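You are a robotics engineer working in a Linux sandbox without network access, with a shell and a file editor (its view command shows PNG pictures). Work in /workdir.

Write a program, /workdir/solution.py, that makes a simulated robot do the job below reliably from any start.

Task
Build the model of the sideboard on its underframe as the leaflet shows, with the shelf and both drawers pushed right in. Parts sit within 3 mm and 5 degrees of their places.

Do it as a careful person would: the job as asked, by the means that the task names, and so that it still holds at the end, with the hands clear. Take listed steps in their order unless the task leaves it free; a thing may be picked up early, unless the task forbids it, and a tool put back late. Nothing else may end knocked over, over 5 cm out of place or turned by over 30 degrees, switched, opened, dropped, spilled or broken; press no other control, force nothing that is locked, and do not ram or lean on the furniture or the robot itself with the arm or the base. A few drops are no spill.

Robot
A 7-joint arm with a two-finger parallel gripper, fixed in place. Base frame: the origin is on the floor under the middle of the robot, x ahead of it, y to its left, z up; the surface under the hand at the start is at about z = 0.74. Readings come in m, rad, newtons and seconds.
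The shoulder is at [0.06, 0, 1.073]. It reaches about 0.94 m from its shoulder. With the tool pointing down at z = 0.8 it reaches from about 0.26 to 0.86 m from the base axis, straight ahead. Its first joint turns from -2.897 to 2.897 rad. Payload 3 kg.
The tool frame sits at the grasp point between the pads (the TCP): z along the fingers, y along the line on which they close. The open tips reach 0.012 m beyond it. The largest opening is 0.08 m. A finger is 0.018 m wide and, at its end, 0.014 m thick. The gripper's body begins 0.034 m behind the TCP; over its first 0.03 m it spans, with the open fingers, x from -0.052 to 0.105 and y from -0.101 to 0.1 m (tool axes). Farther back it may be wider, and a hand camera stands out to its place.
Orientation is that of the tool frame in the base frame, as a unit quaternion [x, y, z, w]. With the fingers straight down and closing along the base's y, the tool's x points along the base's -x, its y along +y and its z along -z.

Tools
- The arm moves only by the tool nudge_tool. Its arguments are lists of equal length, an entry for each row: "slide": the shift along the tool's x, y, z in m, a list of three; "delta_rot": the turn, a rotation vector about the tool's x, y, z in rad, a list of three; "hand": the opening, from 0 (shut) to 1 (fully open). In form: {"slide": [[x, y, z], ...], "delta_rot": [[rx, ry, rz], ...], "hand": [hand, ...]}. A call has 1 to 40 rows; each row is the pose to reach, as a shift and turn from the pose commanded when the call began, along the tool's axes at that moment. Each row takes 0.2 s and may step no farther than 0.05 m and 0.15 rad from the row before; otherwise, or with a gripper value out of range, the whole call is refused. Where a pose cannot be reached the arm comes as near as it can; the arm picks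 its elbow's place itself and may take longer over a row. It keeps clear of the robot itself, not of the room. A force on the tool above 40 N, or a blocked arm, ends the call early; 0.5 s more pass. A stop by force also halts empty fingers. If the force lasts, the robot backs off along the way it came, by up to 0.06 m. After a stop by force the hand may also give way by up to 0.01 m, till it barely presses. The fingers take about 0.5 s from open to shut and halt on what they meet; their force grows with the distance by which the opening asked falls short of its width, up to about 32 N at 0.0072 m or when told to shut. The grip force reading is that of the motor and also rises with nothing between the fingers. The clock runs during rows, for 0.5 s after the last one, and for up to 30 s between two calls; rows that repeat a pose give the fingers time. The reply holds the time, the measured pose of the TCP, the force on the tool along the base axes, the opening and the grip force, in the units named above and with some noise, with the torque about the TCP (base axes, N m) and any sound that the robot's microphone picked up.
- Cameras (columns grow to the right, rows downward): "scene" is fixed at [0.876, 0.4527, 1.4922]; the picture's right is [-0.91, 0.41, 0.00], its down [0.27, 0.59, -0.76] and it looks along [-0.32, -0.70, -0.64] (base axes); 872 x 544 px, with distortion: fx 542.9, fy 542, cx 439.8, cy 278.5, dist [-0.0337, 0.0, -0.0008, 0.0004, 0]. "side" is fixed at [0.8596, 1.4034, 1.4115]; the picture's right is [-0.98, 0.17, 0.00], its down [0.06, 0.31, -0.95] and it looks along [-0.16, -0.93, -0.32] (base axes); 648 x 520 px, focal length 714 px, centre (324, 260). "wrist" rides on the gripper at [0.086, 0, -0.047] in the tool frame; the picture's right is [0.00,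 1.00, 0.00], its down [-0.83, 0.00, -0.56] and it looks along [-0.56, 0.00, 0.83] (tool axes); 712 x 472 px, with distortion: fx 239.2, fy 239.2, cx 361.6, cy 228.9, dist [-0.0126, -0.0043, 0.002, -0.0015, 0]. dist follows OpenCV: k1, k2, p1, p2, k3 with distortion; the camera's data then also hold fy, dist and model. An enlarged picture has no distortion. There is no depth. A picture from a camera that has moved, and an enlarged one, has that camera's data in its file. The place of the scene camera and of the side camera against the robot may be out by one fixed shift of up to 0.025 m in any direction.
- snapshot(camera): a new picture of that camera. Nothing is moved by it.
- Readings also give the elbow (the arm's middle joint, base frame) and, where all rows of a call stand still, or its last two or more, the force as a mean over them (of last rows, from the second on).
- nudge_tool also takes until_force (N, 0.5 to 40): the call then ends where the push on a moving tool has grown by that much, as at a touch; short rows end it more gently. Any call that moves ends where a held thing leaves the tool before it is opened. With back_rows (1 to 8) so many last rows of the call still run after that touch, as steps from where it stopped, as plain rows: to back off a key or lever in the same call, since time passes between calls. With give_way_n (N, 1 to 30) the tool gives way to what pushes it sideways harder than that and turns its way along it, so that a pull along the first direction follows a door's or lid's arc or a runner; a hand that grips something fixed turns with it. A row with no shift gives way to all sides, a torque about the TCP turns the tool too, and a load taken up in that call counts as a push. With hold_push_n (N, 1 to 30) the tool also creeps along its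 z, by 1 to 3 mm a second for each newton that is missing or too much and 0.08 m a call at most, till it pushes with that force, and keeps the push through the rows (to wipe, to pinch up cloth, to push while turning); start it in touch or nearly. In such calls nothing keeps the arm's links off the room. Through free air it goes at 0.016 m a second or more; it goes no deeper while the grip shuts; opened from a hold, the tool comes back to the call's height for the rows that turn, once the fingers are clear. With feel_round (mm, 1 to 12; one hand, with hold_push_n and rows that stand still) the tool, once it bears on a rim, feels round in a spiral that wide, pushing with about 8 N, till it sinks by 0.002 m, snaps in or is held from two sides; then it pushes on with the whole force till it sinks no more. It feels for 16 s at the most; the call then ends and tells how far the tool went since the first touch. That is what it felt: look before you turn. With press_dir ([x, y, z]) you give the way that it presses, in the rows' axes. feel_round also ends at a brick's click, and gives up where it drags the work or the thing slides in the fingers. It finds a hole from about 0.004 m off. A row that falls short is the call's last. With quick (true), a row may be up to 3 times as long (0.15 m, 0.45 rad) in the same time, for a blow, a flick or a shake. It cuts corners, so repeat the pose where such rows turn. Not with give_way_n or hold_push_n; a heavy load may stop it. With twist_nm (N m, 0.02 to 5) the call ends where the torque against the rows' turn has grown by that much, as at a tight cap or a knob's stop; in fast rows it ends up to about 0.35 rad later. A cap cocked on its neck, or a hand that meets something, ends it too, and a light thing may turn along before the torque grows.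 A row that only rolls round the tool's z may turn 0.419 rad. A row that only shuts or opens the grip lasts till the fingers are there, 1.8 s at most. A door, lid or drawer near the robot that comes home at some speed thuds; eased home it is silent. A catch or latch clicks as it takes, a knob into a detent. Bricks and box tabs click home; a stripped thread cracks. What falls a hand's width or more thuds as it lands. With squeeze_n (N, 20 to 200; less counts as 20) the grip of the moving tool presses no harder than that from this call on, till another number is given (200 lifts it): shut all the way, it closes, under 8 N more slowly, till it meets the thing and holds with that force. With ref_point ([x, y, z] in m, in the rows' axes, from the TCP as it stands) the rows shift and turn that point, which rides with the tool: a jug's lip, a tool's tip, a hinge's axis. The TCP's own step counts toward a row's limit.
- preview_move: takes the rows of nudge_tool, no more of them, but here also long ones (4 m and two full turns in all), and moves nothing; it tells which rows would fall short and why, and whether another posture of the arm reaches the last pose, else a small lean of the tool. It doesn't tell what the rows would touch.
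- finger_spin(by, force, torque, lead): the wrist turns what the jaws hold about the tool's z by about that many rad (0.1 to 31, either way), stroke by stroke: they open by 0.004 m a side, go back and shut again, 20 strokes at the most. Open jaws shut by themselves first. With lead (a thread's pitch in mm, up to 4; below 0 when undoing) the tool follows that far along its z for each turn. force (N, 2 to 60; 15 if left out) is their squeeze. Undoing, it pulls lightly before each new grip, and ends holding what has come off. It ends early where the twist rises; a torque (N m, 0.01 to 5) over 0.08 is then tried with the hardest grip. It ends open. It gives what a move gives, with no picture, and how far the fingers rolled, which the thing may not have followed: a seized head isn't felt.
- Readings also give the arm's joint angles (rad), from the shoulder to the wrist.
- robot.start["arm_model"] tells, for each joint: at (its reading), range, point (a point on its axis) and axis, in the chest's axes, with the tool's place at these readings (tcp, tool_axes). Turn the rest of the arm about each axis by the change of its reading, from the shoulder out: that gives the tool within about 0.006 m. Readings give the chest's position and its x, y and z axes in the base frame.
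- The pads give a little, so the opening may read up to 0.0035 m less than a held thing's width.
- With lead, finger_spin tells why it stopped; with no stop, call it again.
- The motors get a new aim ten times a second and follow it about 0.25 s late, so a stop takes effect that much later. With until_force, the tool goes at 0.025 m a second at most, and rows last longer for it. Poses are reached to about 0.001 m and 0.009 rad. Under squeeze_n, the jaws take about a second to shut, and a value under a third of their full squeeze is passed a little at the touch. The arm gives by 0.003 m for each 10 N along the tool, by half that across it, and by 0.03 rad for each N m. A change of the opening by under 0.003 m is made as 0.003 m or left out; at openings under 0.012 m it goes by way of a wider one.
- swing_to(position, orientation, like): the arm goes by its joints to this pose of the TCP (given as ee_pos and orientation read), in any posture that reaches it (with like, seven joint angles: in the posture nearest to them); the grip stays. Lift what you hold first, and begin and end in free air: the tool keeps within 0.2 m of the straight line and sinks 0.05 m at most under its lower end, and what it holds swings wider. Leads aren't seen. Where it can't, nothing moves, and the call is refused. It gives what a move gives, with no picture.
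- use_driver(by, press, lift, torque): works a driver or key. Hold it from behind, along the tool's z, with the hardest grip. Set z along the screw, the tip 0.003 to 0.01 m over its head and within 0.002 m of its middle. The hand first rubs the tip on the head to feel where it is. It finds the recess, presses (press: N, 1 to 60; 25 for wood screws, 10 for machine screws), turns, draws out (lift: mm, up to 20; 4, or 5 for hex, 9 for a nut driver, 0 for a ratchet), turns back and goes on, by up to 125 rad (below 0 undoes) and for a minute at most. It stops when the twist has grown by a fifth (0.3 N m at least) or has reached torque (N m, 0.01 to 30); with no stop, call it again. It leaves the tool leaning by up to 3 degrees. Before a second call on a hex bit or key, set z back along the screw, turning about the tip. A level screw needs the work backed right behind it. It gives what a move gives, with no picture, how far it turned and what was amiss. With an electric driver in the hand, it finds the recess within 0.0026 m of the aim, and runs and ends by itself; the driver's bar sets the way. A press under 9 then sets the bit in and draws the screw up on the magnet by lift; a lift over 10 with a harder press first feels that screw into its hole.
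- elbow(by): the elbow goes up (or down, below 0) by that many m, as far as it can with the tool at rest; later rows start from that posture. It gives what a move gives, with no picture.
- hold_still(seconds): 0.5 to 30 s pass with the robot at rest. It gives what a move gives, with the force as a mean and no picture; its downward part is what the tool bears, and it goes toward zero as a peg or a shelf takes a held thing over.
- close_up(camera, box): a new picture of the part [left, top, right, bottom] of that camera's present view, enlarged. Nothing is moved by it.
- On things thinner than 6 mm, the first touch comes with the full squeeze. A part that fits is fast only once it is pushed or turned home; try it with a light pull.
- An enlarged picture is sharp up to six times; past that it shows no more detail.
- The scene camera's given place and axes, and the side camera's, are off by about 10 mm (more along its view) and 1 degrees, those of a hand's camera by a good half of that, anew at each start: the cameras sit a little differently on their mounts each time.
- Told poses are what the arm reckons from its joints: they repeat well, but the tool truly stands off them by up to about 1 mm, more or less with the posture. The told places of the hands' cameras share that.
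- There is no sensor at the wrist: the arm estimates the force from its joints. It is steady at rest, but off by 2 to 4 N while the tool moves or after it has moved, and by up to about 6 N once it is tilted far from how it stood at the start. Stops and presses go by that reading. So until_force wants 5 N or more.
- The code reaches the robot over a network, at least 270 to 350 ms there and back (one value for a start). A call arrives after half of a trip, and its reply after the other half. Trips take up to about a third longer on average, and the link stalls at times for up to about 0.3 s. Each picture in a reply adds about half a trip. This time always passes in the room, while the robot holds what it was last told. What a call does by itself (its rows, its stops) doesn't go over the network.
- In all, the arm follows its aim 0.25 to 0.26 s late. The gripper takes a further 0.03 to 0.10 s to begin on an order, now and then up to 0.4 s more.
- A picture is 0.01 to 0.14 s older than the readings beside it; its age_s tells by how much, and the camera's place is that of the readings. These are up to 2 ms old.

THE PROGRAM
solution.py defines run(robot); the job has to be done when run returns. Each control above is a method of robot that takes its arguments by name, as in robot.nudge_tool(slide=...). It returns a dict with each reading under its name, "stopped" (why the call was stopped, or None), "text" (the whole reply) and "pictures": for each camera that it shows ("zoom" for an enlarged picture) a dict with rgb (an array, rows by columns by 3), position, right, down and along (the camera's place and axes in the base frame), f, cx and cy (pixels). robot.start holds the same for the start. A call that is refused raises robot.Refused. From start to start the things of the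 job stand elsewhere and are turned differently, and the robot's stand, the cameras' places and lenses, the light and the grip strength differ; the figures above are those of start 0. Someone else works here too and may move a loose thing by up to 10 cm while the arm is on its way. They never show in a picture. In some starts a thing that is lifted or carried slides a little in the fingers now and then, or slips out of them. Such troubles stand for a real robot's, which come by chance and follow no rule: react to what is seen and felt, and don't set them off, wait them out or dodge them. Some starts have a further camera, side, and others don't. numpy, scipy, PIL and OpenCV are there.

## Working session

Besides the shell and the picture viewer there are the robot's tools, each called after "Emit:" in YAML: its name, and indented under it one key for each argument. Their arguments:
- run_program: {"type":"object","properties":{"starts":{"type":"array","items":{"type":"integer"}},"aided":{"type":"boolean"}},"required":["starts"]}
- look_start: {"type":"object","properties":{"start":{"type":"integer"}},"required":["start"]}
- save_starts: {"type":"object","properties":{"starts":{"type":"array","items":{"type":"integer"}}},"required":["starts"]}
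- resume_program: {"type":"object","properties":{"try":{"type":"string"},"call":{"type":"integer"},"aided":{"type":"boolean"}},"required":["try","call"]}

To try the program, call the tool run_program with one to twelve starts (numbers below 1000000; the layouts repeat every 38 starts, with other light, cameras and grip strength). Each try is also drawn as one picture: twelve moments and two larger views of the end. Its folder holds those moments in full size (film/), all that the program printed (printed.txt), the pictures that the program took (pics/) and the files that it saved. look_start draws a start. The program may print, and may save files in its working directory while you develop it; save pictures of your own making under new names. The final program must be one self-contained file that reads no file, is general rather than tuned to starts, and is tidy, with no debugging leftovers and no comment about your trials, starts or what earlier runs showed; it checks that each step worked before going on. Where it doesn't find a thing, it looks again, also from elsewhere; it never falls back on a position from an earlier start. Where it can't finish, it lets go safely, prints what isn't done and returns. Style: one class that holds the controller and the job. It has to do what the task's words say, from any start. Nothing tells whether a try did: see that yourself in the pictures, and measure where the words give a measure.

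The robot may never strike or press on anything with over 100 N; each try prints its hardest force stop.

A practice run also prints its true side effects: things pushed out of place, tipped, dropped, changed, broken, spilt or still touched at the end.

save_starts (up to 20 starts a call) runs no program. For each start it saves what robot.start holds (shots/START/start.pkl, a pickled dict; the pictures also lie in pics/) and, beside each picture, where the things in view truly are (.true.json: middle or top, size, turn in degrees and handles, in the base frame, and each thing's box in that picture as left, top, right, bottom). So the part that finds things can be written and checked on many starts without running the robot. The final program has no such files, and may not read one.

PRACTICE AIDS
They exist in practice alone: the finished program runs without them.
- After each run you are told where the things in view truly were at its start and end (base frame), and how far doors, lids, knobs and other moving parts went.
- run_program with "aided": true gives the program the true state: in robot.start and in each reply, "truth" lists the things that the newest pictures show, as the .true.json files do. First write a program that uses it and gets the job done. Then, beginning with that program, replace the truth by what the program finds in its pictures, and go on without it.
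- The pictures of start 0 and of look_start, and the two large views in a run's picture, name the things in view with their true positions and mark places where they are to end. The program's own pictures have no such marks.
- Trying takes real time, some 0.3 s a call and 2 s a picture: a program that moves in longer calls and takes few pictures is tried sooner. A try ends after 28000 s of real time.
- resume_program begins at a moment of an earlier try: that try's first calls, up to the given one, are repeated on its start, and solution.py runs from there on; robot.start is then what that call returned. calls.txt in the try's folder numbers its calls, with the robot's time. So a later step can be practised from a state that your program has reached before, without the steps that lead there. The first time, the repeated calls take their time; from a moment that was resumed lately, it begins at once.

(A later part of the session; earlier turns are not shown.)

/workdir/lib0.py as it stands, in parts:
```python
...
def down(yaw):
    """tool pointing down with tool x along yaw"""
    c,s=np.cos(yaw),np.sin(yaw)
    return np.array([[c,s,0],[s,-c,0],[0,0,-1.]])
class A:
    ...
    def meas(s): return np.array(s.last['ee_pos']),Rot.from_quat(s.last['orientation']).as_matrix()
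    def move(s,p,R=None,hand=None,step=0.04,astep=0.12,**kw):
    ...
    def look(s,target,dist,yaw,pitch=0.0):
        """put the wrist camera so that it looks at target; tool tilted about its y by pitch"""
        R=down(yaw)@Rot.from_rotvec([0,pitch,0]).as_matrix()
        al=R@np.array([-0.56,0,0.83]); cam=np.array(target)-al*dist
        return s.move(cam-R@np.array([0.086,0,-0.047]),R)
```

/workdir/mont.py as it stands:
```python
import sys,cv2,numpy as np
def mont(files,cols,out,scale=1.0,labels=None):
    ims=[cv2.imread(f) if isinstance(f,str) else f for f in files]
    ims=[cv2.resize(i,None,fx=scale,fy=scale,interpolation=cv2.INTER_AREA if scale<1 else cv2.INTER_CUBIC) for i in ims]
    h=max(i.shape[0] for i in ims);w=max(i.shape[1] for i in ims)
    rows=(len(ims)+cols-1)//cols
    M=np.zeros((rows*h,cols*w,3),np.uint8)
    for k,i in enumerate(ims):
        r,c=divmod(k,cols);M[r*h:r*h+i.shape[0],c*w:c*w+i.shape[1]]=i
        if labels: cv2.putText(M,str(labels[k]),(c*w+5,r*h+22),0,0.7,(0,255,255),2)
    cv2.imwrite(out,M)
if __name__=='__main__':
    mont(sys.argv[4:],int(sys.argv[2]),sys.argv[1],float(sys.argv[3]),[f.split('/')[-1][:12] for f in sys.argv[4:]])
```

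Emit:
run_program:
  starts: [1]

```text
start 1: the program ran to its end; ended at 93 s after 78 calls; force stops 0; side effects: none; picture: runs/006_start1/film.png
truly, at the start (base frame, m): model underframe middle [0.552, -0.007, 0.762], turned -87.0 degrees; bottom board middle [0.41, 0.226, 0.746], turned -92.0 degrees; top board middle [0.34, 0.195, 0.746], turned -90.0 degrees; bottom board middle [0.42, -0.233, 0.746], turned 86.0 degrees; top board middle [0.315, -0.184, 0.745], turned 83.0 degrees; upright middle [0.555, 0.395, 0.801], turned 174.0 degrees; upright middle [0.59, 0.391, 0.801], turned 174.0 degrees; grooved upright middle [0.485, 0.402, 0.801], turned 174.0 degrees; grooved upright middle [0.52, 0.398, 0.801], turned 174.0 degrees; upright middle [0.625, 0.388, 0.801], turned 174.0 degrees; wide back panel middle [0.603, -0.383, 0.795], turned -101.0 degrees; narrow back panel middle [0.637, -0.389, 0.795], turned -101.0 degrees; narrow back panel middle [0.672, -0.396, 0.795], turned -101.0 degrees; wide back panel middle [0.706, -0.403, 0.795], turned -101.0 degrees; striped model door middle [0.534, -0.37, 0.795], turned -101.0 degrees; striped model door middle [0.568, -0.376, 0.795], turned -101.0 degrees
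truly, at the end (base frame, m): model underframe middle [0.552, -0.007, 0.762], turned -87.0 degrees; bottom board middle [0.41, 0.226, 0.746], turned -92.0 degrees; top board middle [0.34, 0.195, 0.746], turned -90.0 degrees; bottom board middle [0.42, -0.233, 0.746], turned 86.0 degrees; top board middle [0.315, -0.184, 0.745], turned 83.0 degrees; upright middle [0.555, 0.395, 0.801], turned 174.0 degrees; upright middle [0.59, 0.391, 0.801], turned 174.0 degrees; grooved upright middle [0.485, 0.402, 0.801], turned 174.0 degrees; grooved upright middle [0.52, 0.398, 0.801], turned 174.0 degrees; upright middle [0.625, 0.388, 0.801], turned 174.0 degrees; wide back panel middle [0.603, -0.383, 0.795], turned -101.0 degrees; narrow back panel middle [0.637, -0.389, 0.795], turned -101.0 degrees; narrow back panel middle [0.672, -0.396, 0.795], turned -101.0 degrees; wide back panel middle [0.706, -0.403, 0.795], turned -101.0 degrees; striped model door middle [0.534, -0.37, 0.795], turned -101.0 degrees; striped model door middle [0.568, -0.376, 0.795], turned -101.0 degrees
 0.0
joint angles: [0.101, -0.482, -0.089, 2.539, -0.051, 1.1, 0.065]
elbow: [-0.013, -0.0148, 1.3909]
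joints allow a turn about the tool's z of: [2.967, -4.538]
chest position: [0.0001, -0.0001, 1.0731]
chest axes: [[1.0, 0.0, 0.0], [0.0, 1.0, 0.0], [0.0, 0.0, 1.0]]
same [0. 0. 0.] pos [ 449.2    1.3 1075.7] err [ -0.8   0.3 -10.1] [-4.  0. -2.] None 85.2 [-0.1, -0.1, 1.5] [0.101, -0.483, -0.089, 2.539, -0.051, 1.101, 0.065]
up [ 0.  0. 30.] pos [ 449.1    1.3 1105.9] err [-0.9  0.3 -9.9] [-4.  0. -2.] None 86.2 [0.2, -0.4, -2.2] [0.099, -0.51, -0.084, 2.482, -0.049, 1.183, 0.065]
hold [0. 0. 0.] pos [ 448.7    1.2 1101.7] err [ -1.3   0.2 -14.1] [-4.  2. -2.] None 87.5 [-0.1, -0.1, 1.6] [0.099, -0.506, -0.086, 2.489, -0.049, 1.173, 0.065]
time: 87.5
ee_pos: [0.4487, 0.0012, 1.1017]
orientation: [0.01, 1.0, -0.002, -0.009]
force: [-0.1, -0.1, 1.6]
mean force: [0.22, -0.29, 0.28]
torque: [-0.26, 0.06, 0.25]
gripper_width: 0.08
finger_force: 0.1
joint angles: [0.099, -0.506, -0.086, 2.489, -0.049, 1.173, 0.065]
elbow: [-0.02, -0.0151, 1.3889]
joints allow a turn about the tool's z of: [2.967, -4.712]
chest position: [0.0001, -0.0001, 1.0731]
chest axes: [[1.0, 0.0, 0.0], [0.0, 1.0, 0.0], [0.0, 0.0, 1.0]]
same [0. 0. 0.] pos [ 448.8    1.2 1101.9] err [ -1.2   0.2 -13.9] [-4.  0. -2.] None 88.6 [-0.1, -0.2, 1.6] [0.099, -0.506, -0.084, 2.489, -0.049, 1.173, 0.065]
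up [ 0.  0. 30.] pos [ 448.8    1.1 1132.3] err [ -1.2   0.1 -13.5] [-6. -2. -2.] None 89.6 [-0.2, 0.1, -2.6] [0.099, -0.524, -0.08, 2.426, -0.047, 1.253, 0.065]
hold [0. 0. 0.] pos [ 448.5    1.3 1126.7] err [ -1.5   0.3 -19.1] [-6.  2. -2.] None 90.9 [0.6, -0.6, 1.2] [0.099, -0.52, -0.08, 2.436, -0.047, 1.243, 0.065]
time: 90.9
ee_pos: [0.4485, 0.0013, 1.1267]
orientation: [0.01, 1.0, -0.003, -0.009]
force: [0.6, -0.6, 1.2]
mean force: [0.32, -0.51, -0.41]
torque: [-0.09, 0.01, 0.42]
gripper_width: 0.08
finger_force: 0.1
joint angles: [0.099, -0.52, -0.08, 2.436, -0.047, 1.243, 0.065]
elbow: [-0.0251, -0.0149, 1.3881]
joints allow a turn about the tool's z of: [2.967, -4.712]
chest position: [0.0001, -0.0001, 1.0731]
chest axes: [[1.0, 0.0, 0.0], [0.0, 1.0, 0.0], [0.0, 0.0, 1.0]]
same [0. 0. 0.] pos [ 448.6    1.3 1126.9] err [ -1.4   0.3 -18.9] [-6.  0. -2.] None 91.9 [0.6, -0.5, 1.1] [0.099, -0.522, -0.08, 2.436, -0.047, 1.243, 0.065]
up [ 0.  0. 30.] pos [ 448.4    1.4 1157.2] err [ -1.6   0.4 -18.6] [-6.  0. -2.] None 93.0 [0.2, 0.1, -1.4] [0.099, -0.532, -0.077, 2.367, -0.045, 1.321, 0.063]
```

```bash
cd /workdir; cat $(ls -d runs/* | tail -1)/printed.txt | grep -v -E '^(chest|elbow|joint|gripper|finger|torque|orient|force|ee_pos|time)' | cut -c1-130
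```

```text
move [0.45 0.   0.95] err [ 0.1 -0.2  0. ] [ 2. -0. -2.] None t 1.4 F [1.2, 1.8, 1.4] real 1.1 []
same [0. 0. 0.] pos [450.4   0.2 950.4] err [0.4 0.2 0.4] [ 0.  0. -2.] None 2.4 [0.9, 1.6, 0.8] [0.112, -0.278, -0.119, 2.723, -0
same [0. 0. 0.] pos [450.4   0.2 950.4] err [0.4 0.2 0.4] [ 0.  0. -2.] None 3.4 [0.9, 1.6, 0.9] [0.112, -0.278, -0.119, 2.723, -0
same [0. 0. 0.] pos [450.4   0.2 950.4] err [0.4 0.2 0.4] [ 0.  0. -2.] None 4.4 [0.9, 1.6, 0.9] [0.113, -0.278, -0.119, 2.723, -0
z.3 [ 0.   0.  -0.3] pos [450.4   0.2 950.4] err [0.4 0.2 0.7] [ 0.  0. -2.] None 5.5 [1.0, 1.6, 0.9] [0.113, -0.278, -0.119, 2.72
z.3 [ 0.   0.  -0.3] pos [450.3  -0.1 949.2] err [ 0.3 -0.1 -0.2] [ 0.  0. -2.] None 6.5 [0.6, 0.7, 0.6] [0.113, -0.276, -0.119, 2
z.3 [ 0.   0.  -0.3] pos [450.3  -0.1 949.3] err [ 0.3 -0.1  0.2] [ 0.  0. -2.] None 7.6 [0.6, 0.7, 0.6] [0.113, -0.276, -0.119, 2
z.3 [ 0.   0.  -0.3] pos [450.3  -0.1 949.3] err [ 0.3 -0.1  0.5] [ 0.  0. -2.] None 8.6 [0.6, 0.7, 0.6] [0.113, -0.276, -0.119, 2
z.3 [ 0.   0.  -0.3] pos [450.1  -0.  948.1] err [ 0.1 -0.  -0.4] [ 0.  0. -2.] None 9.7 [0.3, 0.5, 0.8] [0.113, -0.272, -0.119, 2
z.3 [ 0.   0.  -0.3] pos [450.1  -0.  948.2] err [ 0.1 -0.  -0. ] [ 0.  0. -2.] None 10.8 [0.3, 0.5, 0.8] [0.113, -0.272, -0.119, 
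z.3 [ 0.   0.  -0.3] pos [450.1  -0.  948.2] err [ 0.1 -0.   0.3] [ 0.  0. -2.] None 11.9 [0.3, 0.5, 0.8] [0.113, -0.272, -0.119, 
z.3 [ 0.   0.  -0.3] pos [450.2   0.1 947.3] err [ 0.2  0.1 -0.3] [ 0.  0. -2.] None 12.9 [-0.1, 0.8, 0.8] [0.113, -0.271, -0.119,
z.3 [ 0.   0.  -0.3] pos [450.2   0.1 947.3] err [ 0.2  0.1 -0. ] [ 0.  0. -2.] None 13.9 [0.0, 0.8, 0.8] [0.113, -0.271, -0.119, 
z.3 [ 0.   0.  -0.3] pos [450.2   0.1 947.3] err [0.2 0.1 0.3] [ 0.  0. -2.] None 15.0 [-0.1, 0.7, 0.9] [0.113, -0.271, -0.119, 2.
z.3 [ 0.   0.  -0.3] pos [450.2   0.1 947.3] err [0.2 0.1 0.6] [ 0.  0. -2.] None 16.0 [0.0, 0.8, 0.8] [0.113, -0.271, -0.119, 2.7
z.3 [ 0.   0.  -0.3] pos [450.3   0.  945.9] err [ 0.3 -0.  -0.5] [ 0.  0. -2.] None 17.1 [0.0, 0.5, 2.0] [0.113, -0.269, -0.119, 
z.3 [ 0.   0.  -0.3] pos [450.3   0.  946. ] err [ 0.3 -0.  -0.1] [ 0.  0. -2.] None 18.1 [0.0, 0.5, 2.0] [0.113, -0.269, -0.119, 
z.3 [ 0.   0.  -0.3] pos [450.3   0.  946. ] err [ 0.3 -0.   0.2] [ 0.  0. -2.] None 19.2 [0.0, 0.5, 2.0] [0.113, -0.269, -0.119, 
y.1 [0.  0.1 0. ] pos [450.3   0.  946. ] err [ 0.3 -0.1  0.2] [ 0.  0. -2.] None 20.3 [0.0, 0.5, 2.0] [0.113, -0.269, -0.119, 2.7
y.1 [0.  0.1 0. ] pos [450.3   0.  946. ] err [ 0.3 -0.2  0.2] [ 0.  0. -2.] None 21.3 [0.0, 0.5, 2.0] [0.113, -0.269, -0.119, 2.7
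y.1 [0.  0.1 0. ] pos [450.3   0.  946. ] err [ 0.3 -0.3  0.2] [ 0.  0. -2.] None 22.3 [0.0, 0.4, 2.0] [0.113, -0.269, -0.119, 2.7
y.1 [0.  0.1 0. ] pos [450.3   0.  946. ] err [ 0.3 -0.4  0.2] [ 0.  0. -2.] None 23.4 [-0.1, 0.5, 2.0] [0.113, -0.269, -0.119, 2.
y.1 [0.  0.1 0. ] pos [450.3   0.  946. ] err [ 0.3 -0.5  0.2] [ 0.  0. -2.] None 24.4 [0.0, 0.4, 2.1] [0.113, -0.269, -0.119, 2.7
y.1 [0.  0.1 0. ] pos [450.    0.9 946.2] err [0.  0.3 0.4] [ 0.  0. -2.] None 25.5 [0.2, 0.1, 0.9] [0.113, -0.269, -0.117, 2.728,
y.1 [0.  0.1 0. ] pos [450.    0.9 946.2] err [0.  0.2 0.4] [ 0.  0. -2.] None 26.6 [0.3, 0.0, 1.0] [0.113, -0.269, -0.117, 2.728,
y.1 [0.  0.1 0. ] pos [450.    0.9 946.2] err [0.  0.1 0.4] [ 0.  0. -2.] None 27.6 [0.2, 0.0, 1.0] [0.113, -0.269, -0.117, 2.728,
y.1 [0.  0.1 0. ] pos [450.    0.9 946.2] err [ 0.  -0.   0.4] [ 0.  0. -2.] None 28.7 [0.2, 0.1, 1.0] [0.113, -0.269, -0.117, 2.7
y.1 [0.  0.1 0. ] pos [450.    0.9 946.2] err [ 0.  -0.1  0.4] [ 0.  0. -2.] None 29.7 [0.2, 0.1, 1.0] [0.113, -0.269, -0.117, 2.7
slow [ 0.  0. -5.] pos [449.7   0.8 940.9] err [-0.3 -0.2  0.1] [ 0.  0. -2.] None 32.6 [0.0, 0.4, 1.4] [0.113, -0.257, -0.119, 2.
slow [ 0.  0. -5.] pos [449.8   0.9 936.4] err [-0.2 -0.1  0.6] [ 0.  0. -2.] None 35.4 [0.1, 0.9, 1.0] [0.115, -0.244, -0.119, 2.
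slow [ 0.  0. -5.] pos [449.8   0.7 931. ] err [-0.2 -0.3  0.2] [ 0.  0. -2.] None 38.2 [0.6, 0.6, 1.4] [0.115, -0.23, -0.12, 2.74
slow [ 0.  0. -5.] pos [449.6   0.8 925.6] err [-0.4 -0.2 -0.2] [ 0.  0. -2.] None 41.1 [-0.4, -0.5, 1.7] [0.115, -0.216, -0.12, 2
until [0. 0. 5.] pos [449.7   0.8 931. ] err [-0.3 -0.2  0.2] [-0. -2. -2.] None 42.1 [-0.7, -0.1, -2.2] [0.113, -0.23, -0.119, 2.
until [0. 0. 5.] pos [450.2   0.8 935.9] err [ 0.2 -0.2  0.1] [ 0.  0. -2.] None 43.1 [-1.4, 0.0, -1.8] [0.113, -0.243, -0.119, 2.
until [0. 0. 5.] pos [450.1   0.7 940.9] err [ 0.1 -0.3  0.1] [ 0.  0. -2.] None 44.2 [0.9, -0.5, -1.6] [0.113, -0.255, -0.117, 2.
until [0. 0. 5.] pos [450.    0.9 945.8] err [ 0.  -0.1 -0. ] [-0. -2. -2.] None 45.3 [0.4, -0.5, -2.1] [0.112, -0.269, -0.117, 2.
until [0. 0. 5.] pos [449.7   0.7 950.2] err [-0.3 -0.3 -0.6] [ 0.  0. -2.] None 46.3 [0.1, 1.0, -1.8] [0.112, -0.279, -0.115, 2.7
give [ 0.  0. -5.] pos [450.    0.8 946.2] err [ 0.  -0.2  0.4] [ 0.  0. -2.] None 47.8 [0.2, 1.0, 0.8] [0.112, -0.269, -0.117, 2.
give [ 0.  0. -5.] pos [450.2   0.6 941. ] err [ 0.2 -0.4  0.2] [ 0.  0. -2.] None 49.2 [0.4, 0.5, 1.5] [0.112, -0.255, -0.117, 2.
give [ 0.  0. -5.] pos [450.4   0.6 936.3] err [ 0.4 -0.4  0.5] [ 0.  0. -2.] None 50.7 [1.1, 0.2, 1.0] [0.113, -0.243, -0.117, 2.
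give [ 0.  0. -5.] pos [450.4   0.7 930.9] err [ 0.4 -0.3  0.1] [ 0.  0. -2.] None 52.1 [0.0, 0.3, 2.5] [0.113, -0.229, -0.119, 2.
give [ 0.  0. -5.] pos [450.1   1.2 925.9] err [0.1 0.2 0.1] [ 0.  0. -2.] None 53.6 [1.1, -0.5, 2.3] [0.113, -0.215, -0.119, 2.74
rz1.5 [0. 0. 0.] pos [450.2   1.1 926. ] err [0.2 0.1 0.2] [ 0.  0. -0.] None 54.6 [1.0, -0.5, 2.3] [0.113, -0.215, -0.119, 2.74, 
rz1.5 [0. 0. 0.] pos [450.2   1.1 926. ] err [0.2 0.1 0.2] [0. 0. 1.] None 55.8 [1.0, -0.5, 2.3] [0.113, -0.215, -0.119, 2.74, -0.
rz1.5 [0. 0. 0.] pos [450.2   1.1 926. ] err [0.2 0.1 0.2] [0. 0. 3.] None 56.9 [1.1, -0.5, 2.3] [0.113, -0.215, -0.119, 2.74, -0.
rz1.5 [0. 0. 0.] pos [450.2   1.1 926. ] err [0.2 0.1 0.2] [0. 0. 4.] None 57.9 [1.1, -0.6, 2.3] [0.113, -0.215, -0.119, 2.74, -0.
rz1.5 [0. 0. 0.] pos [450.2   1.1 926. ] err [0.2 0.1 0.2] [ 0.  0. -2.] None 59.0 [0.7, -0.8, 2.0] [0.113, -0.215, -0.117, 2.74, 
rz1.5 [0. 0. 0.] pos [450.2   1.1 926. ] err [0.2 0.1 0.2] [ 0.  0. -1.] None 60.0 [0.7, -0.7, 2.0] [0.113, -0.215, -0.117, 2.74, 
rz1.5 [0. 0. 0.] pos [450.2   1.1 926. ] err [0.2 0.1 0.2] [0. 0. 1.] None 61.1 [0.7, -0.7, 2.1] [0.113, -0.215, -0.117, 2.74, -0.
rz1.5 [0. 0. 0.] pos [450.2   1.1 926. ] err [0.2 0.1 0.2] [0. 0. 2.] None 62.3 [0.7, -0.7, 2.0] [0.113, -0.215, -0.117, 2.74, -0.
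rz1.5 [0. 0. 0.] pos [450.2   1.1 926. ] err [0.2 0.1 0.2] [0. 0. 4.] None 63.3 [0.7, -0.7, 2.0] [0.113, -0.215, -0.117, 2.74, -0.
rz1.5 [0. 0. 0.] pos [450.2   1.1 926. ] err [0.2 0.1 0.2] [0. 0. 5.] None 64.3 [0.7, -0.7, 2.0] [0.113, -0.215, -0.117, 2.74, -0.
rz1.5 [0. 0. 0.] pos [450.2   1.1 926. ] err [0.2 0.1 0.2] [ 0.  0. -3.] None 65.4 [0.8, -0.6, 2.0] [0.112, -0.215, -0.115, 2.74, 
rz1.5 [0. 0. 0.] pos [450.2   1.1 926. ] err [0.2 0.1 0.2] [ 0.  0. -2.] None 66.4 [0.8, -0.6, 2.0] [0.112, -0.215, -0.115, 2.74, 
ry2 [0. 0. 0.] pos [450.2   1.1 926. ] err [0.2 0.1 0.2] [-0. -2. -2.] None 67.5 [0.8, -0.7, 2.0] [0.112, -0.215, -0.115, 2.74, -0
ry2 [0. 0. 0.] pos [450.2   1.1 926. ] err [0.2 0.1 0.2] [-0. -4. -2.] None 68.5 [0.8, -0.6, 2.0] [0.112, -0.215, -0.115, 2.74, -0
ry2 [0. 0. 0.] pos [450.2   1.1 926. ] err [0.2 0.1 0.2] [-0. -6. -2.] None 69.5 [0.8, -0.6, 2.0] [0.112, -0.215, -0.115, 2.74, -0
ry2 [0. 0. 0.] pos [450.3   1.1 926.1] err [0.3 0.1 0.3] [-4.  0. -2.] None 70.6 [0.3, 0.2, 1.3] [0.112, -0.211, -0.115, 2.735, -0
ry2 [0. 0. 0.] pos [450.3   1.1 926. ] err [0.3 0.1 0.2] [-4. -2. -2.] None 71.6 [0.4, 0.2, 1.3] [0.112, -0.211, -0.115, 2.735, -0
ry2 [0. 0. 0.] pos [450.3   1.1 926. ] err [0.3 0.1 0.2] [-4. -4. -2.] None 72.7 [0.3, 0.2, 1.3] [0.112, -0.211, -0.115, 2.735, -0
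ry2 [0. 0. 0.] pos [450.3   1.1 926. ] err [0.3 0.1 0.2] [-4. -6. -2.] None 73.8 [0.4, 0.2, 1.3] [0.112, -0.211, -0.115, 2.735, -0
ry2 [0. 0. 0.] pos [450.1   1.1 925.9] err [0.1 0.1 0.1] [-4.  2. -2.] None 74.8 [0.4, 0.2, 0.0] [0.112, -0.208, -0.113, 2.728, -0
 [  0.   0. 100.] pos [ 449.7    1.6 1025.9] err [-0.3  0.6  0.1] [-4.  0. -2.] None 76.3 [0.4, 0.5, -0.4] [0.103, -0.422, -0.096,
hold [0. 0. 0.] pos [ 449.7    1.4 1023.5] err [-0.3  0.4 -2.3] [-4.  2. -2.] None 77.5 [0.3, 0.3, 0.8] [0.103, -0.417, -0.096, 2.
mean force: [0.31, 0.32, 0.42]
same [0. 0. 0.] pos [ 449.7    1.5 1023.6] err [-0.3  0.5 -2.2] [-4.  0. -2.] None 78.5 [0.2, 0.2, 0.8] [0.103, -0.417, -0.096, 2.
up [ 0.  0. 30.] pos [ 449.4    1.1 1054. ] err [-0.6  0.1 -1.8] [-4. -2. -2.] None 79.6 [1.0, 0.4, -2.4] [0.101, -0.461, -0.093, 
hold [0. 0. 0.] pos [ 449.6    1.2 1048.7] err [-0.4  0.2 -7.1] [-4.  2. -2.] None 80.8 [-0.5, 0.4, 1.1] [0.101, -0.452, -0.093, 2
mean force: [0.02, 0.23, -0.17]
same [0. 0. 0.] pos [ 449.7    1.2 1049. ] err [-0.3  0.2 -6.8] [-4.  0. -2.] None 81.9 [-0.5, 0.4, 1.1] [0.101, -0.452, -0.093, 2
up [ 0.  0. 30.] pos [ 449.2    1.2 1079.1] err [-0.8  0.2 -6.7] [-4.  0. -2.] None 82.9 [0.0, 0.7, -1.4] [0.101, -0.487, -0.089, 
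hold [0. 0. 0.] pos [ 449.3    1.3 1075.6] err [ -0.7   0.3 -10.2] [-4.  0. -2.] None 84.1 [0.0, -0.1, 1.5] [0.101, -0.482, -0.089
mean force: [-0.1, 0.2, 0.2]
same [0. 0. 0.] pos [ 449.2    1.3 1075.7] err [ -0.8   0.3 -10.1] [-4.  0. -2.] None 85.2 [-0.1, -0.1, 1.5] [0.101, -0.483, -0.08
up [ 0.  0. 30.] pos [ 449.1    1.3 1105.9] err [-0.9  0.3 -9.9] [-4.  0. -2.] None 86.2 [0.2, -0.4, -2.2] [0.099, -0.51, -0.084, 
hold [0. 0. 0.] pos [ 448.7    1.2 1101.7] err [ -1.3   0.2 -14.1] [-4.  2. -2.] None 87.5 [-0.1, -0.1, 1.6] [0.099, -0.506, -0.08
mean force: [0.22, -0.29, 0.28]
same [0. 0. 0.] pos [ 448.8    1.2 1101.9] err [ -1.2   0.2 -13.9] [-4.  0. -2.] None 88.6 [-0.1, -0.2, 1.6] [0.099, -0.506, -0.08
up [ 0.  0. 30.] pos [ 448.8    1.1 1132.3] err [ -1.2   0.1 -13.5] [-6. -2. -2.] None 89.6 [-0.2, 0.1, -2.6] [0.099, -0.524, -0.0
hold [0. 0. 0.] pos [ 448.5    1.3 1126.7] err [ -1.5   0.3 -19.1] [-6.  2. -2.] None 90.9 [0.6, -0.6, 1.2] [0.099, -0.52, -0.08, 
mean force: [0.32, -0.51, -0.41]
same [0. 0. 0.] pos [ 448.6    1.3 1126.9] err [ -1.4   0.3 -18.9] [-6.  0. -2.] None 91.9 [0.6, -0.5, 1.1] [0.099, -0.522, -0.08,
up [ 0.  0. 30.] pos [ 448.4    1.4 1157.2] err [ -1.6   0.4 -18.6] [-6.  0. -2.] None 93.0 [0.2, 0.1, -1.4] [0.099, -0.532, -0.07
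```

```bash
cd /workdir; cat > main0.py <<'E'
def run(robot):
    np.set_printoptions(suppress=True,linewidth=200)
    a=A(robot); data={}
    def shot(name,zoom=3,c=(361,229)):
        w,h=356/zoom,236/zoom
        r=robot.snapshot(camera='wrist') if zoom==1 else robot.close_up(camera='wrist',box=[int(c[0]-w),int(c[1]-h),int(c[0]+w),int(c[1]+h)])
        data[name]=list(r['pictures'].values())[0]
    def ext(name,cam,P,size):
        pic=robot.start['pictures'][cam]
        d=np.array(P)-pic['position']; u=pic['f']*d@pic['right']/(d@pic['along'])+pic['cx']; v=pic['f']*d@pic['down']/(d@pic['along'])+pic['cy']
        w=pic['f']*size/(d@pic['along'])
        data[name]=robot.close_up(camera=cam,box=[int(u-w),int(v-w*.7),int(u+w),int(v+w*.7)])['pictures']['zoom']
    def view(name,t,dist,yaw=0,pitch=0.59,zoom=3):
        a.look(t,dist,np.pi+yaw,pitch); shot(name,zoom)
    view('bb1',[0.414,0.34,0.751],0.17); view('bb2',[0.41,0.226,0.751],0.17); view('bb3',[0.406,0.11,0.751],0.17)
    view('bb4',[0.406,0.11,0.751],0.19,0,0.0)
    view('tb1',[0.34,0.08,0.751],0.16); view('tb2',[0.34,0.195,0.751],0.16); view('tb3',[0.34,0.31,0.751],0.17)
    a.move(a.p+[0,0,0.1])
    view('uf1',[0.547,0.11,0.775],0.17,0,0.3); view('uf2',[0.558,-0.12,0.775],0.17,0,0.3)
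    view('uf3',[0.558,-0.12,0.77],0.2,0,-0.1); view('uf4',[0.558,-0.12,0.77],0.22,1.3,-0.1)
    a.move(a.p+[0,0,0.05])
    view('dr1',[0.575,-0.25,0.77],0.2,0,0.3); view('dr2',[0.58,0.27,0.77],0.2,0,0.3); view('dr3',[0.58,0.27,0.76],0.24,0,-0.1)
    a.move(a.p+[0,0,0.1])
    view('ur1',[0.485,0.402,0.80],0.26,0,-0.3); view('ur2',[0.52,0.398,0.85],0.17,0,0.5);view('ur3',[0.63,0.39,0.83],0.2,0,0.3)
    view('ur4',[0.60,0.36,0.78],0.3,1.5,-0.15); view('ur5',[0.51,0.36,0.78],0.3,1.5,-0.15)
    a.move([0.45,0.1,1.0],down(np.pi))
    view('pr1',[0.534,-0.37,0.79],0.26,0,-0.3); view('pr2',[0.57,-0.376,0.84],0.17,0,0.5);view('pr3',[0.67,-0.396,0.84],0.18,0,0.3)
    view('pr4',[0.67,-0.36,0.78],0.3,-1.7,-0.15); view('pr5',[0.57,-0.34,0.78],0.3,-1.7,-0.15)
    # lift an upright
    R=down(np.radians(174+90)); a.move([0.45,0,1.0],R); a.move([0.485,0.402,0.92],R,hand=0.3); shot('up_pre',1)
    a.move([0.485,0.402,0.832],step=0.02); a.move(a.p,hand=0); print(a.last['text']); shot('up_in',1)
    a.move([0.485,0.402,0.93],step=0.02); print(a.last['text']); shot('up_held',1); shot('up_heldz',2,(361,280))
    a.move([0.45,0.0,0.95],down(np.pi))
    ext('up_scene','scene',a.p-[0,0,0.03],0.09); ext('up_side','side',a.p-[0,0,0.03],0.09)
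    a.move(a.p,down(2*np.pi-0.01))
    ext('up_side2','side',a.p-[0,0,0.03],0.09)
    a.move([0.485,0.402,0.93],R); a.move([0.485,0.402,0.834],step=0.01,until_force=8); a.move(a.p,hand=0.3); a.move(a.p+[0,0,0.1])
    # lift a top board
    R=down(np.radians(270)); a.move([0.34,0.195,0.9],R,hand=0.85); a.move([0.34,0.195,0.754],step=0.02); shot('tb_pre',1); a.move(a.p,hand=0); print(a.last['text'])
    a.move([0.34,0.195,0.85]); shot('tb_held',1)
    a.move([0.45,0.0,1.05])
    pic=robot.start['pictures']['side']; print(pic['position'],robot.start['pictures']['scene']['position'])
    R2=down(np.pi); a.move(a.p,R2); s=np.sign(pic['position'][1])
    a.move(a.p,Rot.from_rotvec([s*1.6,0,0]).as_matrix()@R2)
    ext('tb_under','side',a.p,0.2); ext('tb_under2','scene',a.p,0.2)
    pickle.dump(data,open('meas.pkl','wb'))
E
cat lib0.py main0.py > solution.py
```

```text
(no output)
```

Emit:
run_program:
  starts: [1]

```text
start 1: the program ran to its end; ended at 132 s after 81 calls; force stops 0; side effects: none; picture: runs/007_start1/film.png
truly, at the start (base frame, m): model underframe middle [0.552, -0.007, 0.762], turned -87.0 degrees; bottom board middle [0.41, 0.226, 0.746], turned -92.0 degrees; top board middle [0.34, 0.195, 0.746], turned -90.0 degrees; bottom board middle [0.42, -0.233, 0.746], turned 86.0 degrees; top board middle [0.315, -0.184, 0.745], turned 83.0 degrees; upright middle [0.555, 0.395, 0.801], turned 174.0 degrees; upright middle [0.59, 0.391, 0.801], turned 174.0 degrees; grooved upright middle [0.485, 0.402, 0.801], turned 174.0 degrees; grooved upright middle [0.52, 0.398, 0.801], turned 174.0 degrees; upright middle [0.625, 0.388, 0.801], turned 174.0 degrees; wide back panel middle [0.603, -0.383, 0.795], turned -101.0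 degrees; narrow back panel middle [0.637, -0.389, 0.795], turned -101.0 degrees; narrow back panel middle [0.672, -0.396, 0.795], turned -101.0 degrees; wide back panel middle [0.706, -0.403, 0.795], turned -101.0 degrees; striped model door middle [0.534, -0.37, 0.795], turned -101.0 degrees; striped model door middle [0.568, -0.376, 0.795], turned -101.0 degrees
truly, at the end (base frame, m): model underframe middle [0.552, -0.007, 0.762], turned -87.0 degrees; bottom board middle [0.41, 0.226, 0.746], turned -92.0 degrees; top board middle [0.34, 0.195, 0.746], turned -90.0 degrees; bottom board middle [0.42, -0.233, 0.746], turned 86.0 degrees; top board middle [0.315, -0.184, 0.745], turned 83.0 degrees; upright middle [0.555, 0.394, 0.801], turned 175.0 degrees; upright middle [0.59, 0.391, 0.801], turned 175.0 degrees; grooved upright middle [0.505, 0.269, 0.763], turned -161.0 degrees; grooved upright middle [0.521, 0.398, 0.801], turned 175.0 degrees; upright middle [0.625, 0.388, 0.801], turned 175.0 degrees; wide back panel middle [0.603, -0.383, 0.795], turned -101.0 degrees; narrow back panel middle [0.637, -0.389, 0.795], turned -101.0 degrees; narrow back panel middle [0.672, -0.396, 0.795], turned -101.0 degrees; wide back panel middle [0.706, -0.403, 0.795], turned -101.0 degrees; striped model door middle [0.534, -0.37, 0.795], turned -101.0 degrees; striped model door middle [0.568, -0.376, 0.795], turned -101.0 degrees
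.7 []
time: 90.1
ee_pos: [0.2709, -0.1071, 1.044]
orientation: [0.998, -0.033, -0.046, 0.032]
force: [1.7, 0.1, -2.9]
torque: [-0.07, 0.2, -0.21]
gripper_width: 0.0
finger_force: 30.8
joint angles: [1.639, 1.606, -2.269, 2.859, 0.791, 1.752, 1.902]
elbow: [0.101, 0.321, 1.115]
joints allow a turn about the tool's z of: [0.175, -2.269]
chest position: [0.0001, -0.0001, 1.0731]
chest axes: [[1.0, 0.0, 0.0], [0.0, 1.0, 0.0], [0.0, 0.0, 1.0]]
move [0.45 0.   0.95] err [-114.2 -110.6   91.6] [ 123.7  109.3 2839.6] None t 92.7 F [-0.6, -0.4, -0.1] real 1.3 []
move [0.45 0.   0.95] err [-114.6 -110.2   91.6] [ 115.7  106.  2844.1] None t 100.0 F [0.8, -0.4, 0.3] real 6.9 []
move [0.485 0.402 0.93 ] err [-299.9 -888.1  128.8] [ 123.5  103.5 2840.2] None t 104.2 F [0.0, 0.7, 0.0] real 3.2 []
move [0.485 0.402 0.834] err [-308.9 -893.2  127.4] [ 121.7  105.7 2844.6] None t 108.8 F [0.1, 0.0, -0.4] real 3.0 []
move [0.485 0.402 0.834] err [-308.7 -893.2  127.7] [ 119.9  108.  2845.7] None t 110.1 F [0.5, 0.3, -0.5] real 2.4 []
move [0.485 0.402 0.934] err [-299.5 -886.8  127.7] [ 118.   110.1 2845.7] None t 111.5 F [0.2, 0.3, -0.9] real 1.7 []
move [0.34  0.195 0.9  ] err [  40.1 -526.3  100.5] [ 115.9  103.7 2840.8] None t 113.9 F [-0.3, 0.0, -0.4] real 2.0 []
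move [0.34  0.195 0.754] err [  26.3 -535.3  100.7] [ 118.1  101.8 2841.9] None t 116.5 F [0.6, 1.3, 0.2] real 1.6 []
move [0.34  0.195 0.754] err [  26.3 -535.3  100.8] [ 118.1  101.8 2841.9] None t 118.5 F [0.5, 1.2, 0.2] real 1.3 []
time: 118.5
ee_pos: [0.3663, -0.3403, 0.8548]
orientation: [0.802, 0.594, -0.054, -0.004]
force: [0.5, 1.2, 0.2]
mean force: [0.54, 1.24, 0.21]
torque: [-0.2, 0.07, 0.24]
gripper_width: 0.0
finger_force: 30.8
joint angles: [0.436, 0.457, -1.157, 2.496, 0.606, 0.572, 0.649]
elbow: [0.2452, 0.0031, 1.3421]
joints allow a turn about the tool's z of: [1.745, -4.712]
chest position: [0.0001, -0.0001, 1.0731]
chest axes: [[1.0, 0.0, 0.0], [0.0, 1.0, 0.0], [0.0, 0.0, 1.0]]
move [0.34  0.195 0.85 ] err [  35.1 -529.5  101.4] [ 113.9  105.7 2840.8] None t 120.0 F [-1.0, 0.5, -0.9] real 1.3 []
move [0.45 0.   1.05] err [-105.5 -104.6   90. ] [ 112.   107.9 2842. ] None t 123.1 F [0.5, 0.2, -0.4] real 2.6 []
[ 0.1029 -0.8429  1.2829] [ 0.5844 -0.8416  1.9167]
move [0.45 0.   1.05] err [-105.3 -104.3   91.1] [ 117.8  100.6 2836.2] None t 126.7 F [0.3, -0.1, -1.2] real 3.3 []
move [0.45 0.   1.05] err [-105.2 -104.5   91. ] [ 124.3  100.6 2843. ] None t 130.4 F [1.1, -4.3, -0.4] real 2.3 []
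```

```bash
cd /workdir; grep -n -v -E '^(chest|elbow|joint a|torque|orient)' runs/007_start1/printed.txt | sed -n 1,62p | cut -c1-200; cat runs/007_start1/calls.txt | sed -n 52,66p | cut -c1-260; python3 -c "
import pickle,cv2
from mont import *
d=pickle.load(open('runs/007_start1/meas.pkl','rb'))
k=['up_pre','up_in','up_held','up_heldz']
mont([d[i]['rgb'][...,::-1].copy() for i in k],2,'v/a.png',1,k)"
```

```text
1:move [0.4587 0.34   0.8343] err [ 0.1  1.8 -0. ] [0.6 2.9 1.9] None t 2.3 F [-0.6, 0.1, 3.6] real 2.8 []
2:move [0.4547 0.226  0.8343] err [ 1.5 -1.1  2.7] [ 25.3 -11.7   0.7] None t 4.2 F [1.7, 0.4, 6.1] real 3.0 []
3:move [0.4507 0.11   0.8343] err [-0.3  0.3 -0.2] [-1.3 -1.5  2.5] None t 6.9 F [1.2, 0.0, -1.4] real 2.7 []
4:move [0.3856 0.11   0.8617] err [ 0.5 -0.2 -0.5] [ 6. -2.  6.] None t 10.0 F [0.6, 0.3, -0.1] real 2.4 []
5:move [0.3847 0.08   0.8243] err [ 0.4 -0.3  0.2] [3.1 0.4 3.2] None t 12.5 F [-0.1, -0.1, -1.7] real 2.1 []
6:move [0.3847 0.195  0.8243] err [ 0.4 -0.3 -0.8] [-5.2  0.4  3.7] None t 14.5 F [0.6, -1.1, -1.8] real 1.3 []
7:move [0.3847 0.31   0.8343] err [-0.1  0.4 -0.2] [-5.2 -1.5  3.7] None t 16.4 F [0.9, -1.5, -1.2] real 1.6 []
8:move [0.3847 0.31   0.9343] err [ 0.1 -0.4 -0. ] [ 0.6 -3.4  1.9] None t 18.4 F [1.9, -0.2, -3.3] real 2.0 []
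9:move [0.566  0.11   0.8676] err [-0.   0.9 -0.2] [ 0.3 -0.9  2. ] None t 21.4 F [-0.2, -0.8, -1.2] real 4.3 []
10:move [ 0.577  -0.12    0.8676] err [0.2 0.2 0.3] [ 0.3 -0.9  2. ] None t 24.7 F [0.5, 1.1, -1.8] real 3.0 []
11:move [ 0.5202 -0.12    0.8858] err [ 0.7  0.5 -0.1] [-4.2 -4.   3.8] None t 26.9 F [0.4, -0.5, -0.8] real 1.4 []
12:move [ 0.5445 -0.1687  0.9012] err [ 0.3  0.2 -0.4] [1.4 0.3 6.7] None t 30.4 F [-0.7, 1.9, -1.0] real 2.6 []
13:move [ 0.5445 -0.1687  0.9512] err [-0.1  0.6 -0. ] [1.4 0.4 3.9] None t 32.1 F [-0.6, -0.6, -0.4] real 1.3 []
14:move [ 0.5853 -0.25    0.8914] err [0.5 0.2 0.4] [-3.7  1.   2.6] None t 35.4 F [-1.2, -0.2, -1.2] real 3.2 []
15:move [0.5903 0.27   0.8914] err [ 0.4 -0.3  0. ] [-4.   1.   0.6] None t 40.3 F [0.0, -1.1, -1.3] real 4.5 []
16:move [0.5166 0.27   0.9066] err [ 0.7 -0.8  0.5] [ 0. -0.  0.] None t 42.6 F [1.2, 0.2, -0.7] real 1.7 []
17:move [0.5166 0.27   1.0066] err [-0.   0.2 -0.9] [-2.  -0.  -0.1] None t 45.3 F [-0.1, -0.1, -0.4] real 1.9 []
18:move [0.3782 0.402  0.9436] err [-0.4  0.7 -0.3] [-2.3 -5.3  1.7] None t 47.4 F [0.5, -0.8, 0.4] real 1.8 []
19:move [0.557 0.398 0.937] err [ 0.1  0.8 -0.3] [-0.5  3.   6.3] None t 50.1 F [1.0, -0.2, -1.5] real 2.2 []
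20:move [0.6403 0.39   0.9514] err [-0.   0.5 -0.4] [-4.3  1.  -1.4] None t 52.1 F [-1.2, -0.7, 0.4] real 1.7 []
21:move [0.5921 0.249  0.9675] err [ 0.2 -0.  -0.1] [ 0.2 -0.5  1.2] None t 56.1 F [-0.3, 1.7, -0.5] real 2.7 []
22:move [0.5021 0.249  0.9675] err [-0.3 -0.2 -0.8] [ 1.4 -4.7  0.9] None t 58.0 F [1.1, 0.3, 0.4] real 1.5 []
23:move [0.45 0.1  1.  ] err [-0.5  0.2 -0.6] [ 4. -0. -4.] None t 62.0 F [0.2, 0.1, -0.4] real 3.4 []
24:move [ 0.4272 -0.37    0.9336] err [ 0.4 -0.4  0.6] [4.  0.9 0.6] None t 65.3 F [0.1, 0.0, 0.3] real 4.0 []
25:move [ 0.607 -0.376  0.927] err [0.6 0.2 0.1] [ 2.4 -2.8  1.4] None t 68.2 F [-0.3, -0.1, -1.4] real 2.8 []
26:move [ 0.6861 -0.396   0.9422] err [ 0.3 -0.1 -0.2] [-3.7  1.   2.6] None t 70.2 F [0.1, 1.6, -1.5] real 1.6 []
27:move [ 0.6843 -0.2497  0.9675] err [ 0.4 -0.1 -0.2] [-0.5 -1.4 -2.7] None t 74.5 F [0.6, 0.7, 0.1] real 2.9 []
28:move [ 0.5843 -0.2297  0.9675] err [ 0.7 -0.1  0.6] [1.  0.2 0. ] None t 77.2 F [0.5, 0.4, -1.3] real 2.2 []
29:move [ 0.45 -0.    1.  ] err [  69.  -120.   -16.3] [  15.6  116.4 1615.8] None t 82.3 F [2.0, 0.6, 0.7] real 3.4 []
30:move [0.485 0.402 0.92 ] err [-224.6 -513.3   34.5] [  13.9  114.8 1607.8] None t 84.8 F [1.6, -0.4, -1.3] real 3.4 []
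31:move [0.485 0.402 0.832] err [-223.  -515.2  114.4] [  30.   120.2 1607.6] None t 86.6 F [0.0, 1.2, -0.3] real 1.1 []
32:move [0.485 0.402 0.832] err [-222.9 -515.1  114.5] [  30.2  123.4 1607.5] None t 87.8 F [-0.1, 1.2, -0.4] real 1.1 []
33:time: 87.8
34:ee_pos: [0.2621, -0.1131, 0.9465]
36:force: [-0.1, 1.2, -0.4]
37:mean force: [-0.13, 1.2, -0.43]
39:gripper_width: 0.0
40:finger_force: 31.9
43:joints allow a turn about the tool's z of: [0.175, -5.411]
46:move [0.485 0.402 0.93 ] err [-214.1 -509.1  114. ] [  28.5  121.9 1607.6] None t 90.1 F [1.7, 0.1, -2.9] real 1.7 []
47:time: 90.1
48:ee_pos: [0.2709, -0.1071, 1.044]
50:force: [1.7, 0.1, -2.9]
52:gripper_width: 0.0
53:finger_force: 30.8
56:joints allow a turn about the tool's z of: [0.175, -2.269]
59:move [0.45 0.   0.95] err [-114.2 -110.6   91.6] [ 123.7  109.3 2839.6] None t 92.7 F [-0.6, -0.4, -0.1] real 1.3 []
60:move [0.45 0.   0.95] err [-114.6 -110.2   91.6] [ 115.7  106.  2844.1] None t 100.0 F [0.8, -0.4, 0.3] real 6.9 []
61:move [0.485 0.402 0.93 ] err [-299.9 -888.1  128.8] [ 123.5  103.5 2840.2] None t 104.2 F [0.0, 0.7, 0.0] real 3.2 []
62:move [0.485 0.402 0.834] err [-308.9 -893.2  127.4] [ 121.7  105.7 2844.6] None t 108.8 F [0.1, 0.0, -0.4] real 3.0 []
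63:move [0.485 0.402 0.834] err [-308.7 -893.2  127.7] [ 119.9  108.  2845.7] None t 110.1 F [0.5, 0.3, -0.5] real 2.4 []
64:move [0.485 0.402 0.934] err [-299.5 -886.8  127.7] [ 118.   110.1 2845.7] None t 111.5 F [0.2, 0.3, -0.9] real 1.7 []
65:move [0.34  0.195 0.9  ] err [  40.1 -526.3  100.5] [ 115.9  103.7 2840.8] None t 113.9 F [-0.3, 0.0, -0.4] real 2.0 []
66:move [0.34  0.195 0.754] err [  26.3 -535.3  100.7] [ 118.1  101.8 2841.9] None t 116.5 F [0.6, 1.3, 0.2] real 1.6 []
67:move [0.34  0.195 0.754] err [  26.3 -535.3  100.8] [ 118.1  101.8 2841.9] None t 118.5 F [0.5, 1.2, 0.2] real 1.3 []
68:time: 118.5
69:ee_pos: [0.3663, -0.3403, 0.8548]
71:force: [0.5, 1.2, 0.2]
72:mean force: [0.54, 1.24, 0.21]
74:gripper_width: 0.0
75:finger_force: 30.8
78:joints allow a turn about the tool's z of: [1.745, -4.712]
52 77.5 s close_up
53 82.3 s nudge_tool
54 84.8 s nudge_tool
55 85.2 s snapshot
56 86.6 s nudge_tool
57 87.8 s nudge_tool
58 88.1 s snapshot
59 90.1 s nudge_tool
60 90.5 s snapshot
61 91.0 s close_up
62 92.7 s nudge_tool
63 93.0 s close_up
64 93.5 s close_up
65 100.0 s nudge_tool
66 100.4 s close_up
```

View /workdir/v/a.png

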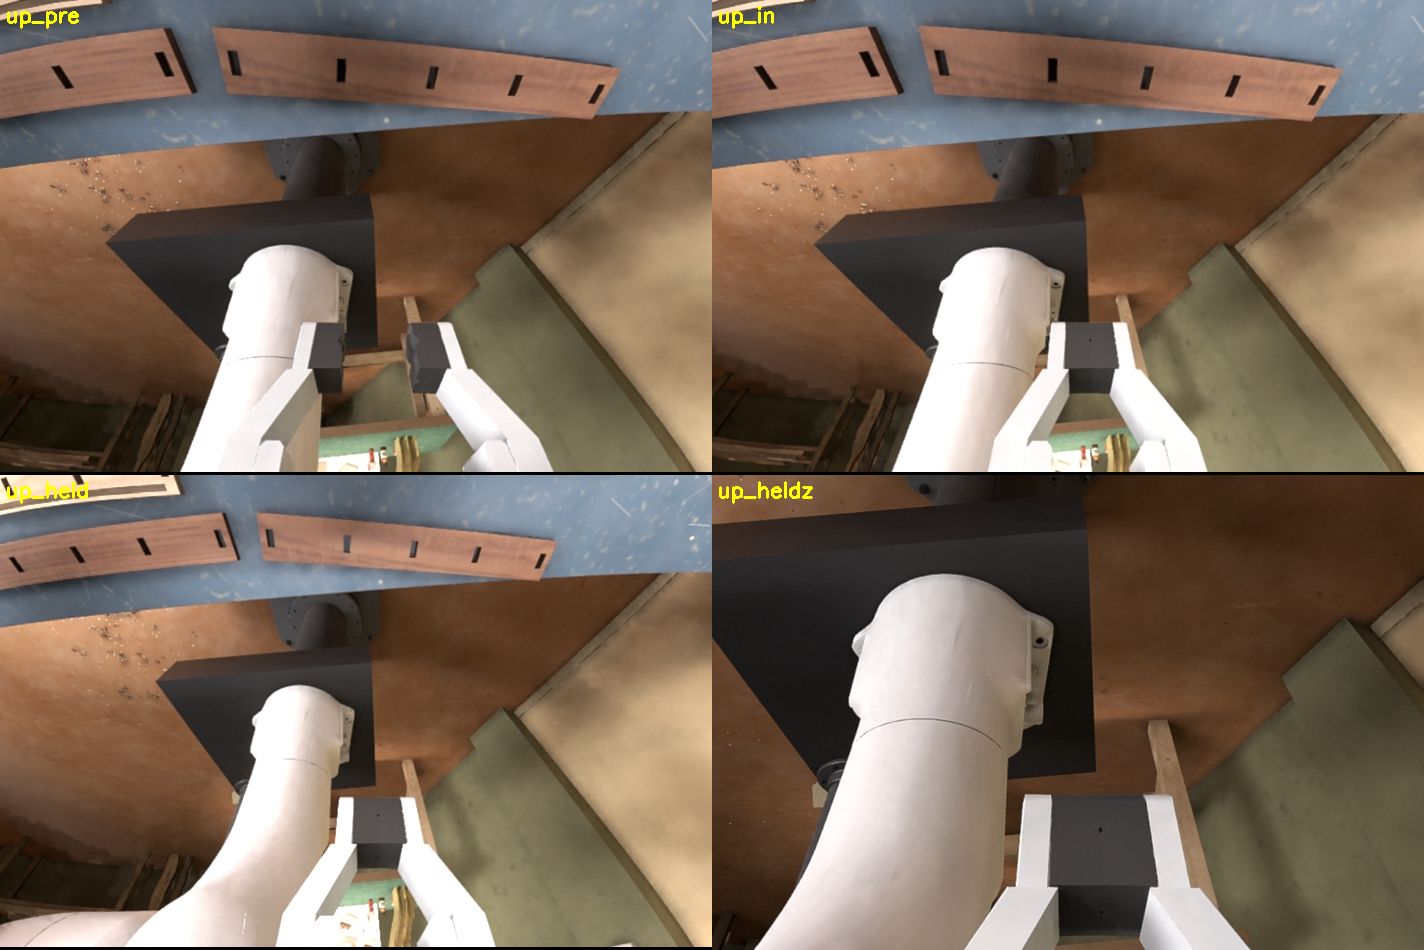

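```bash
cd /workdir; python3 -c "
import pickle,cv2
from mont import *
d=pickle.load(open('runs/007_start1/meas.pkl','rb'))
k=['bb3','bb4','uf1','uf3','uf4','dr1','dr2','dr3']
mont([d[i]['rgb'][...,::-1].copy() for i in k],2,'v/a.png',1,k)
k=['ur1','ur2','ur3','ur4','pr1','pr2','pr3','pr4']
mont([d[i]['rgb'][...,::-1].copy() for i in k],2,'v/b.png',1,k)"
```

```text
(no output)
```

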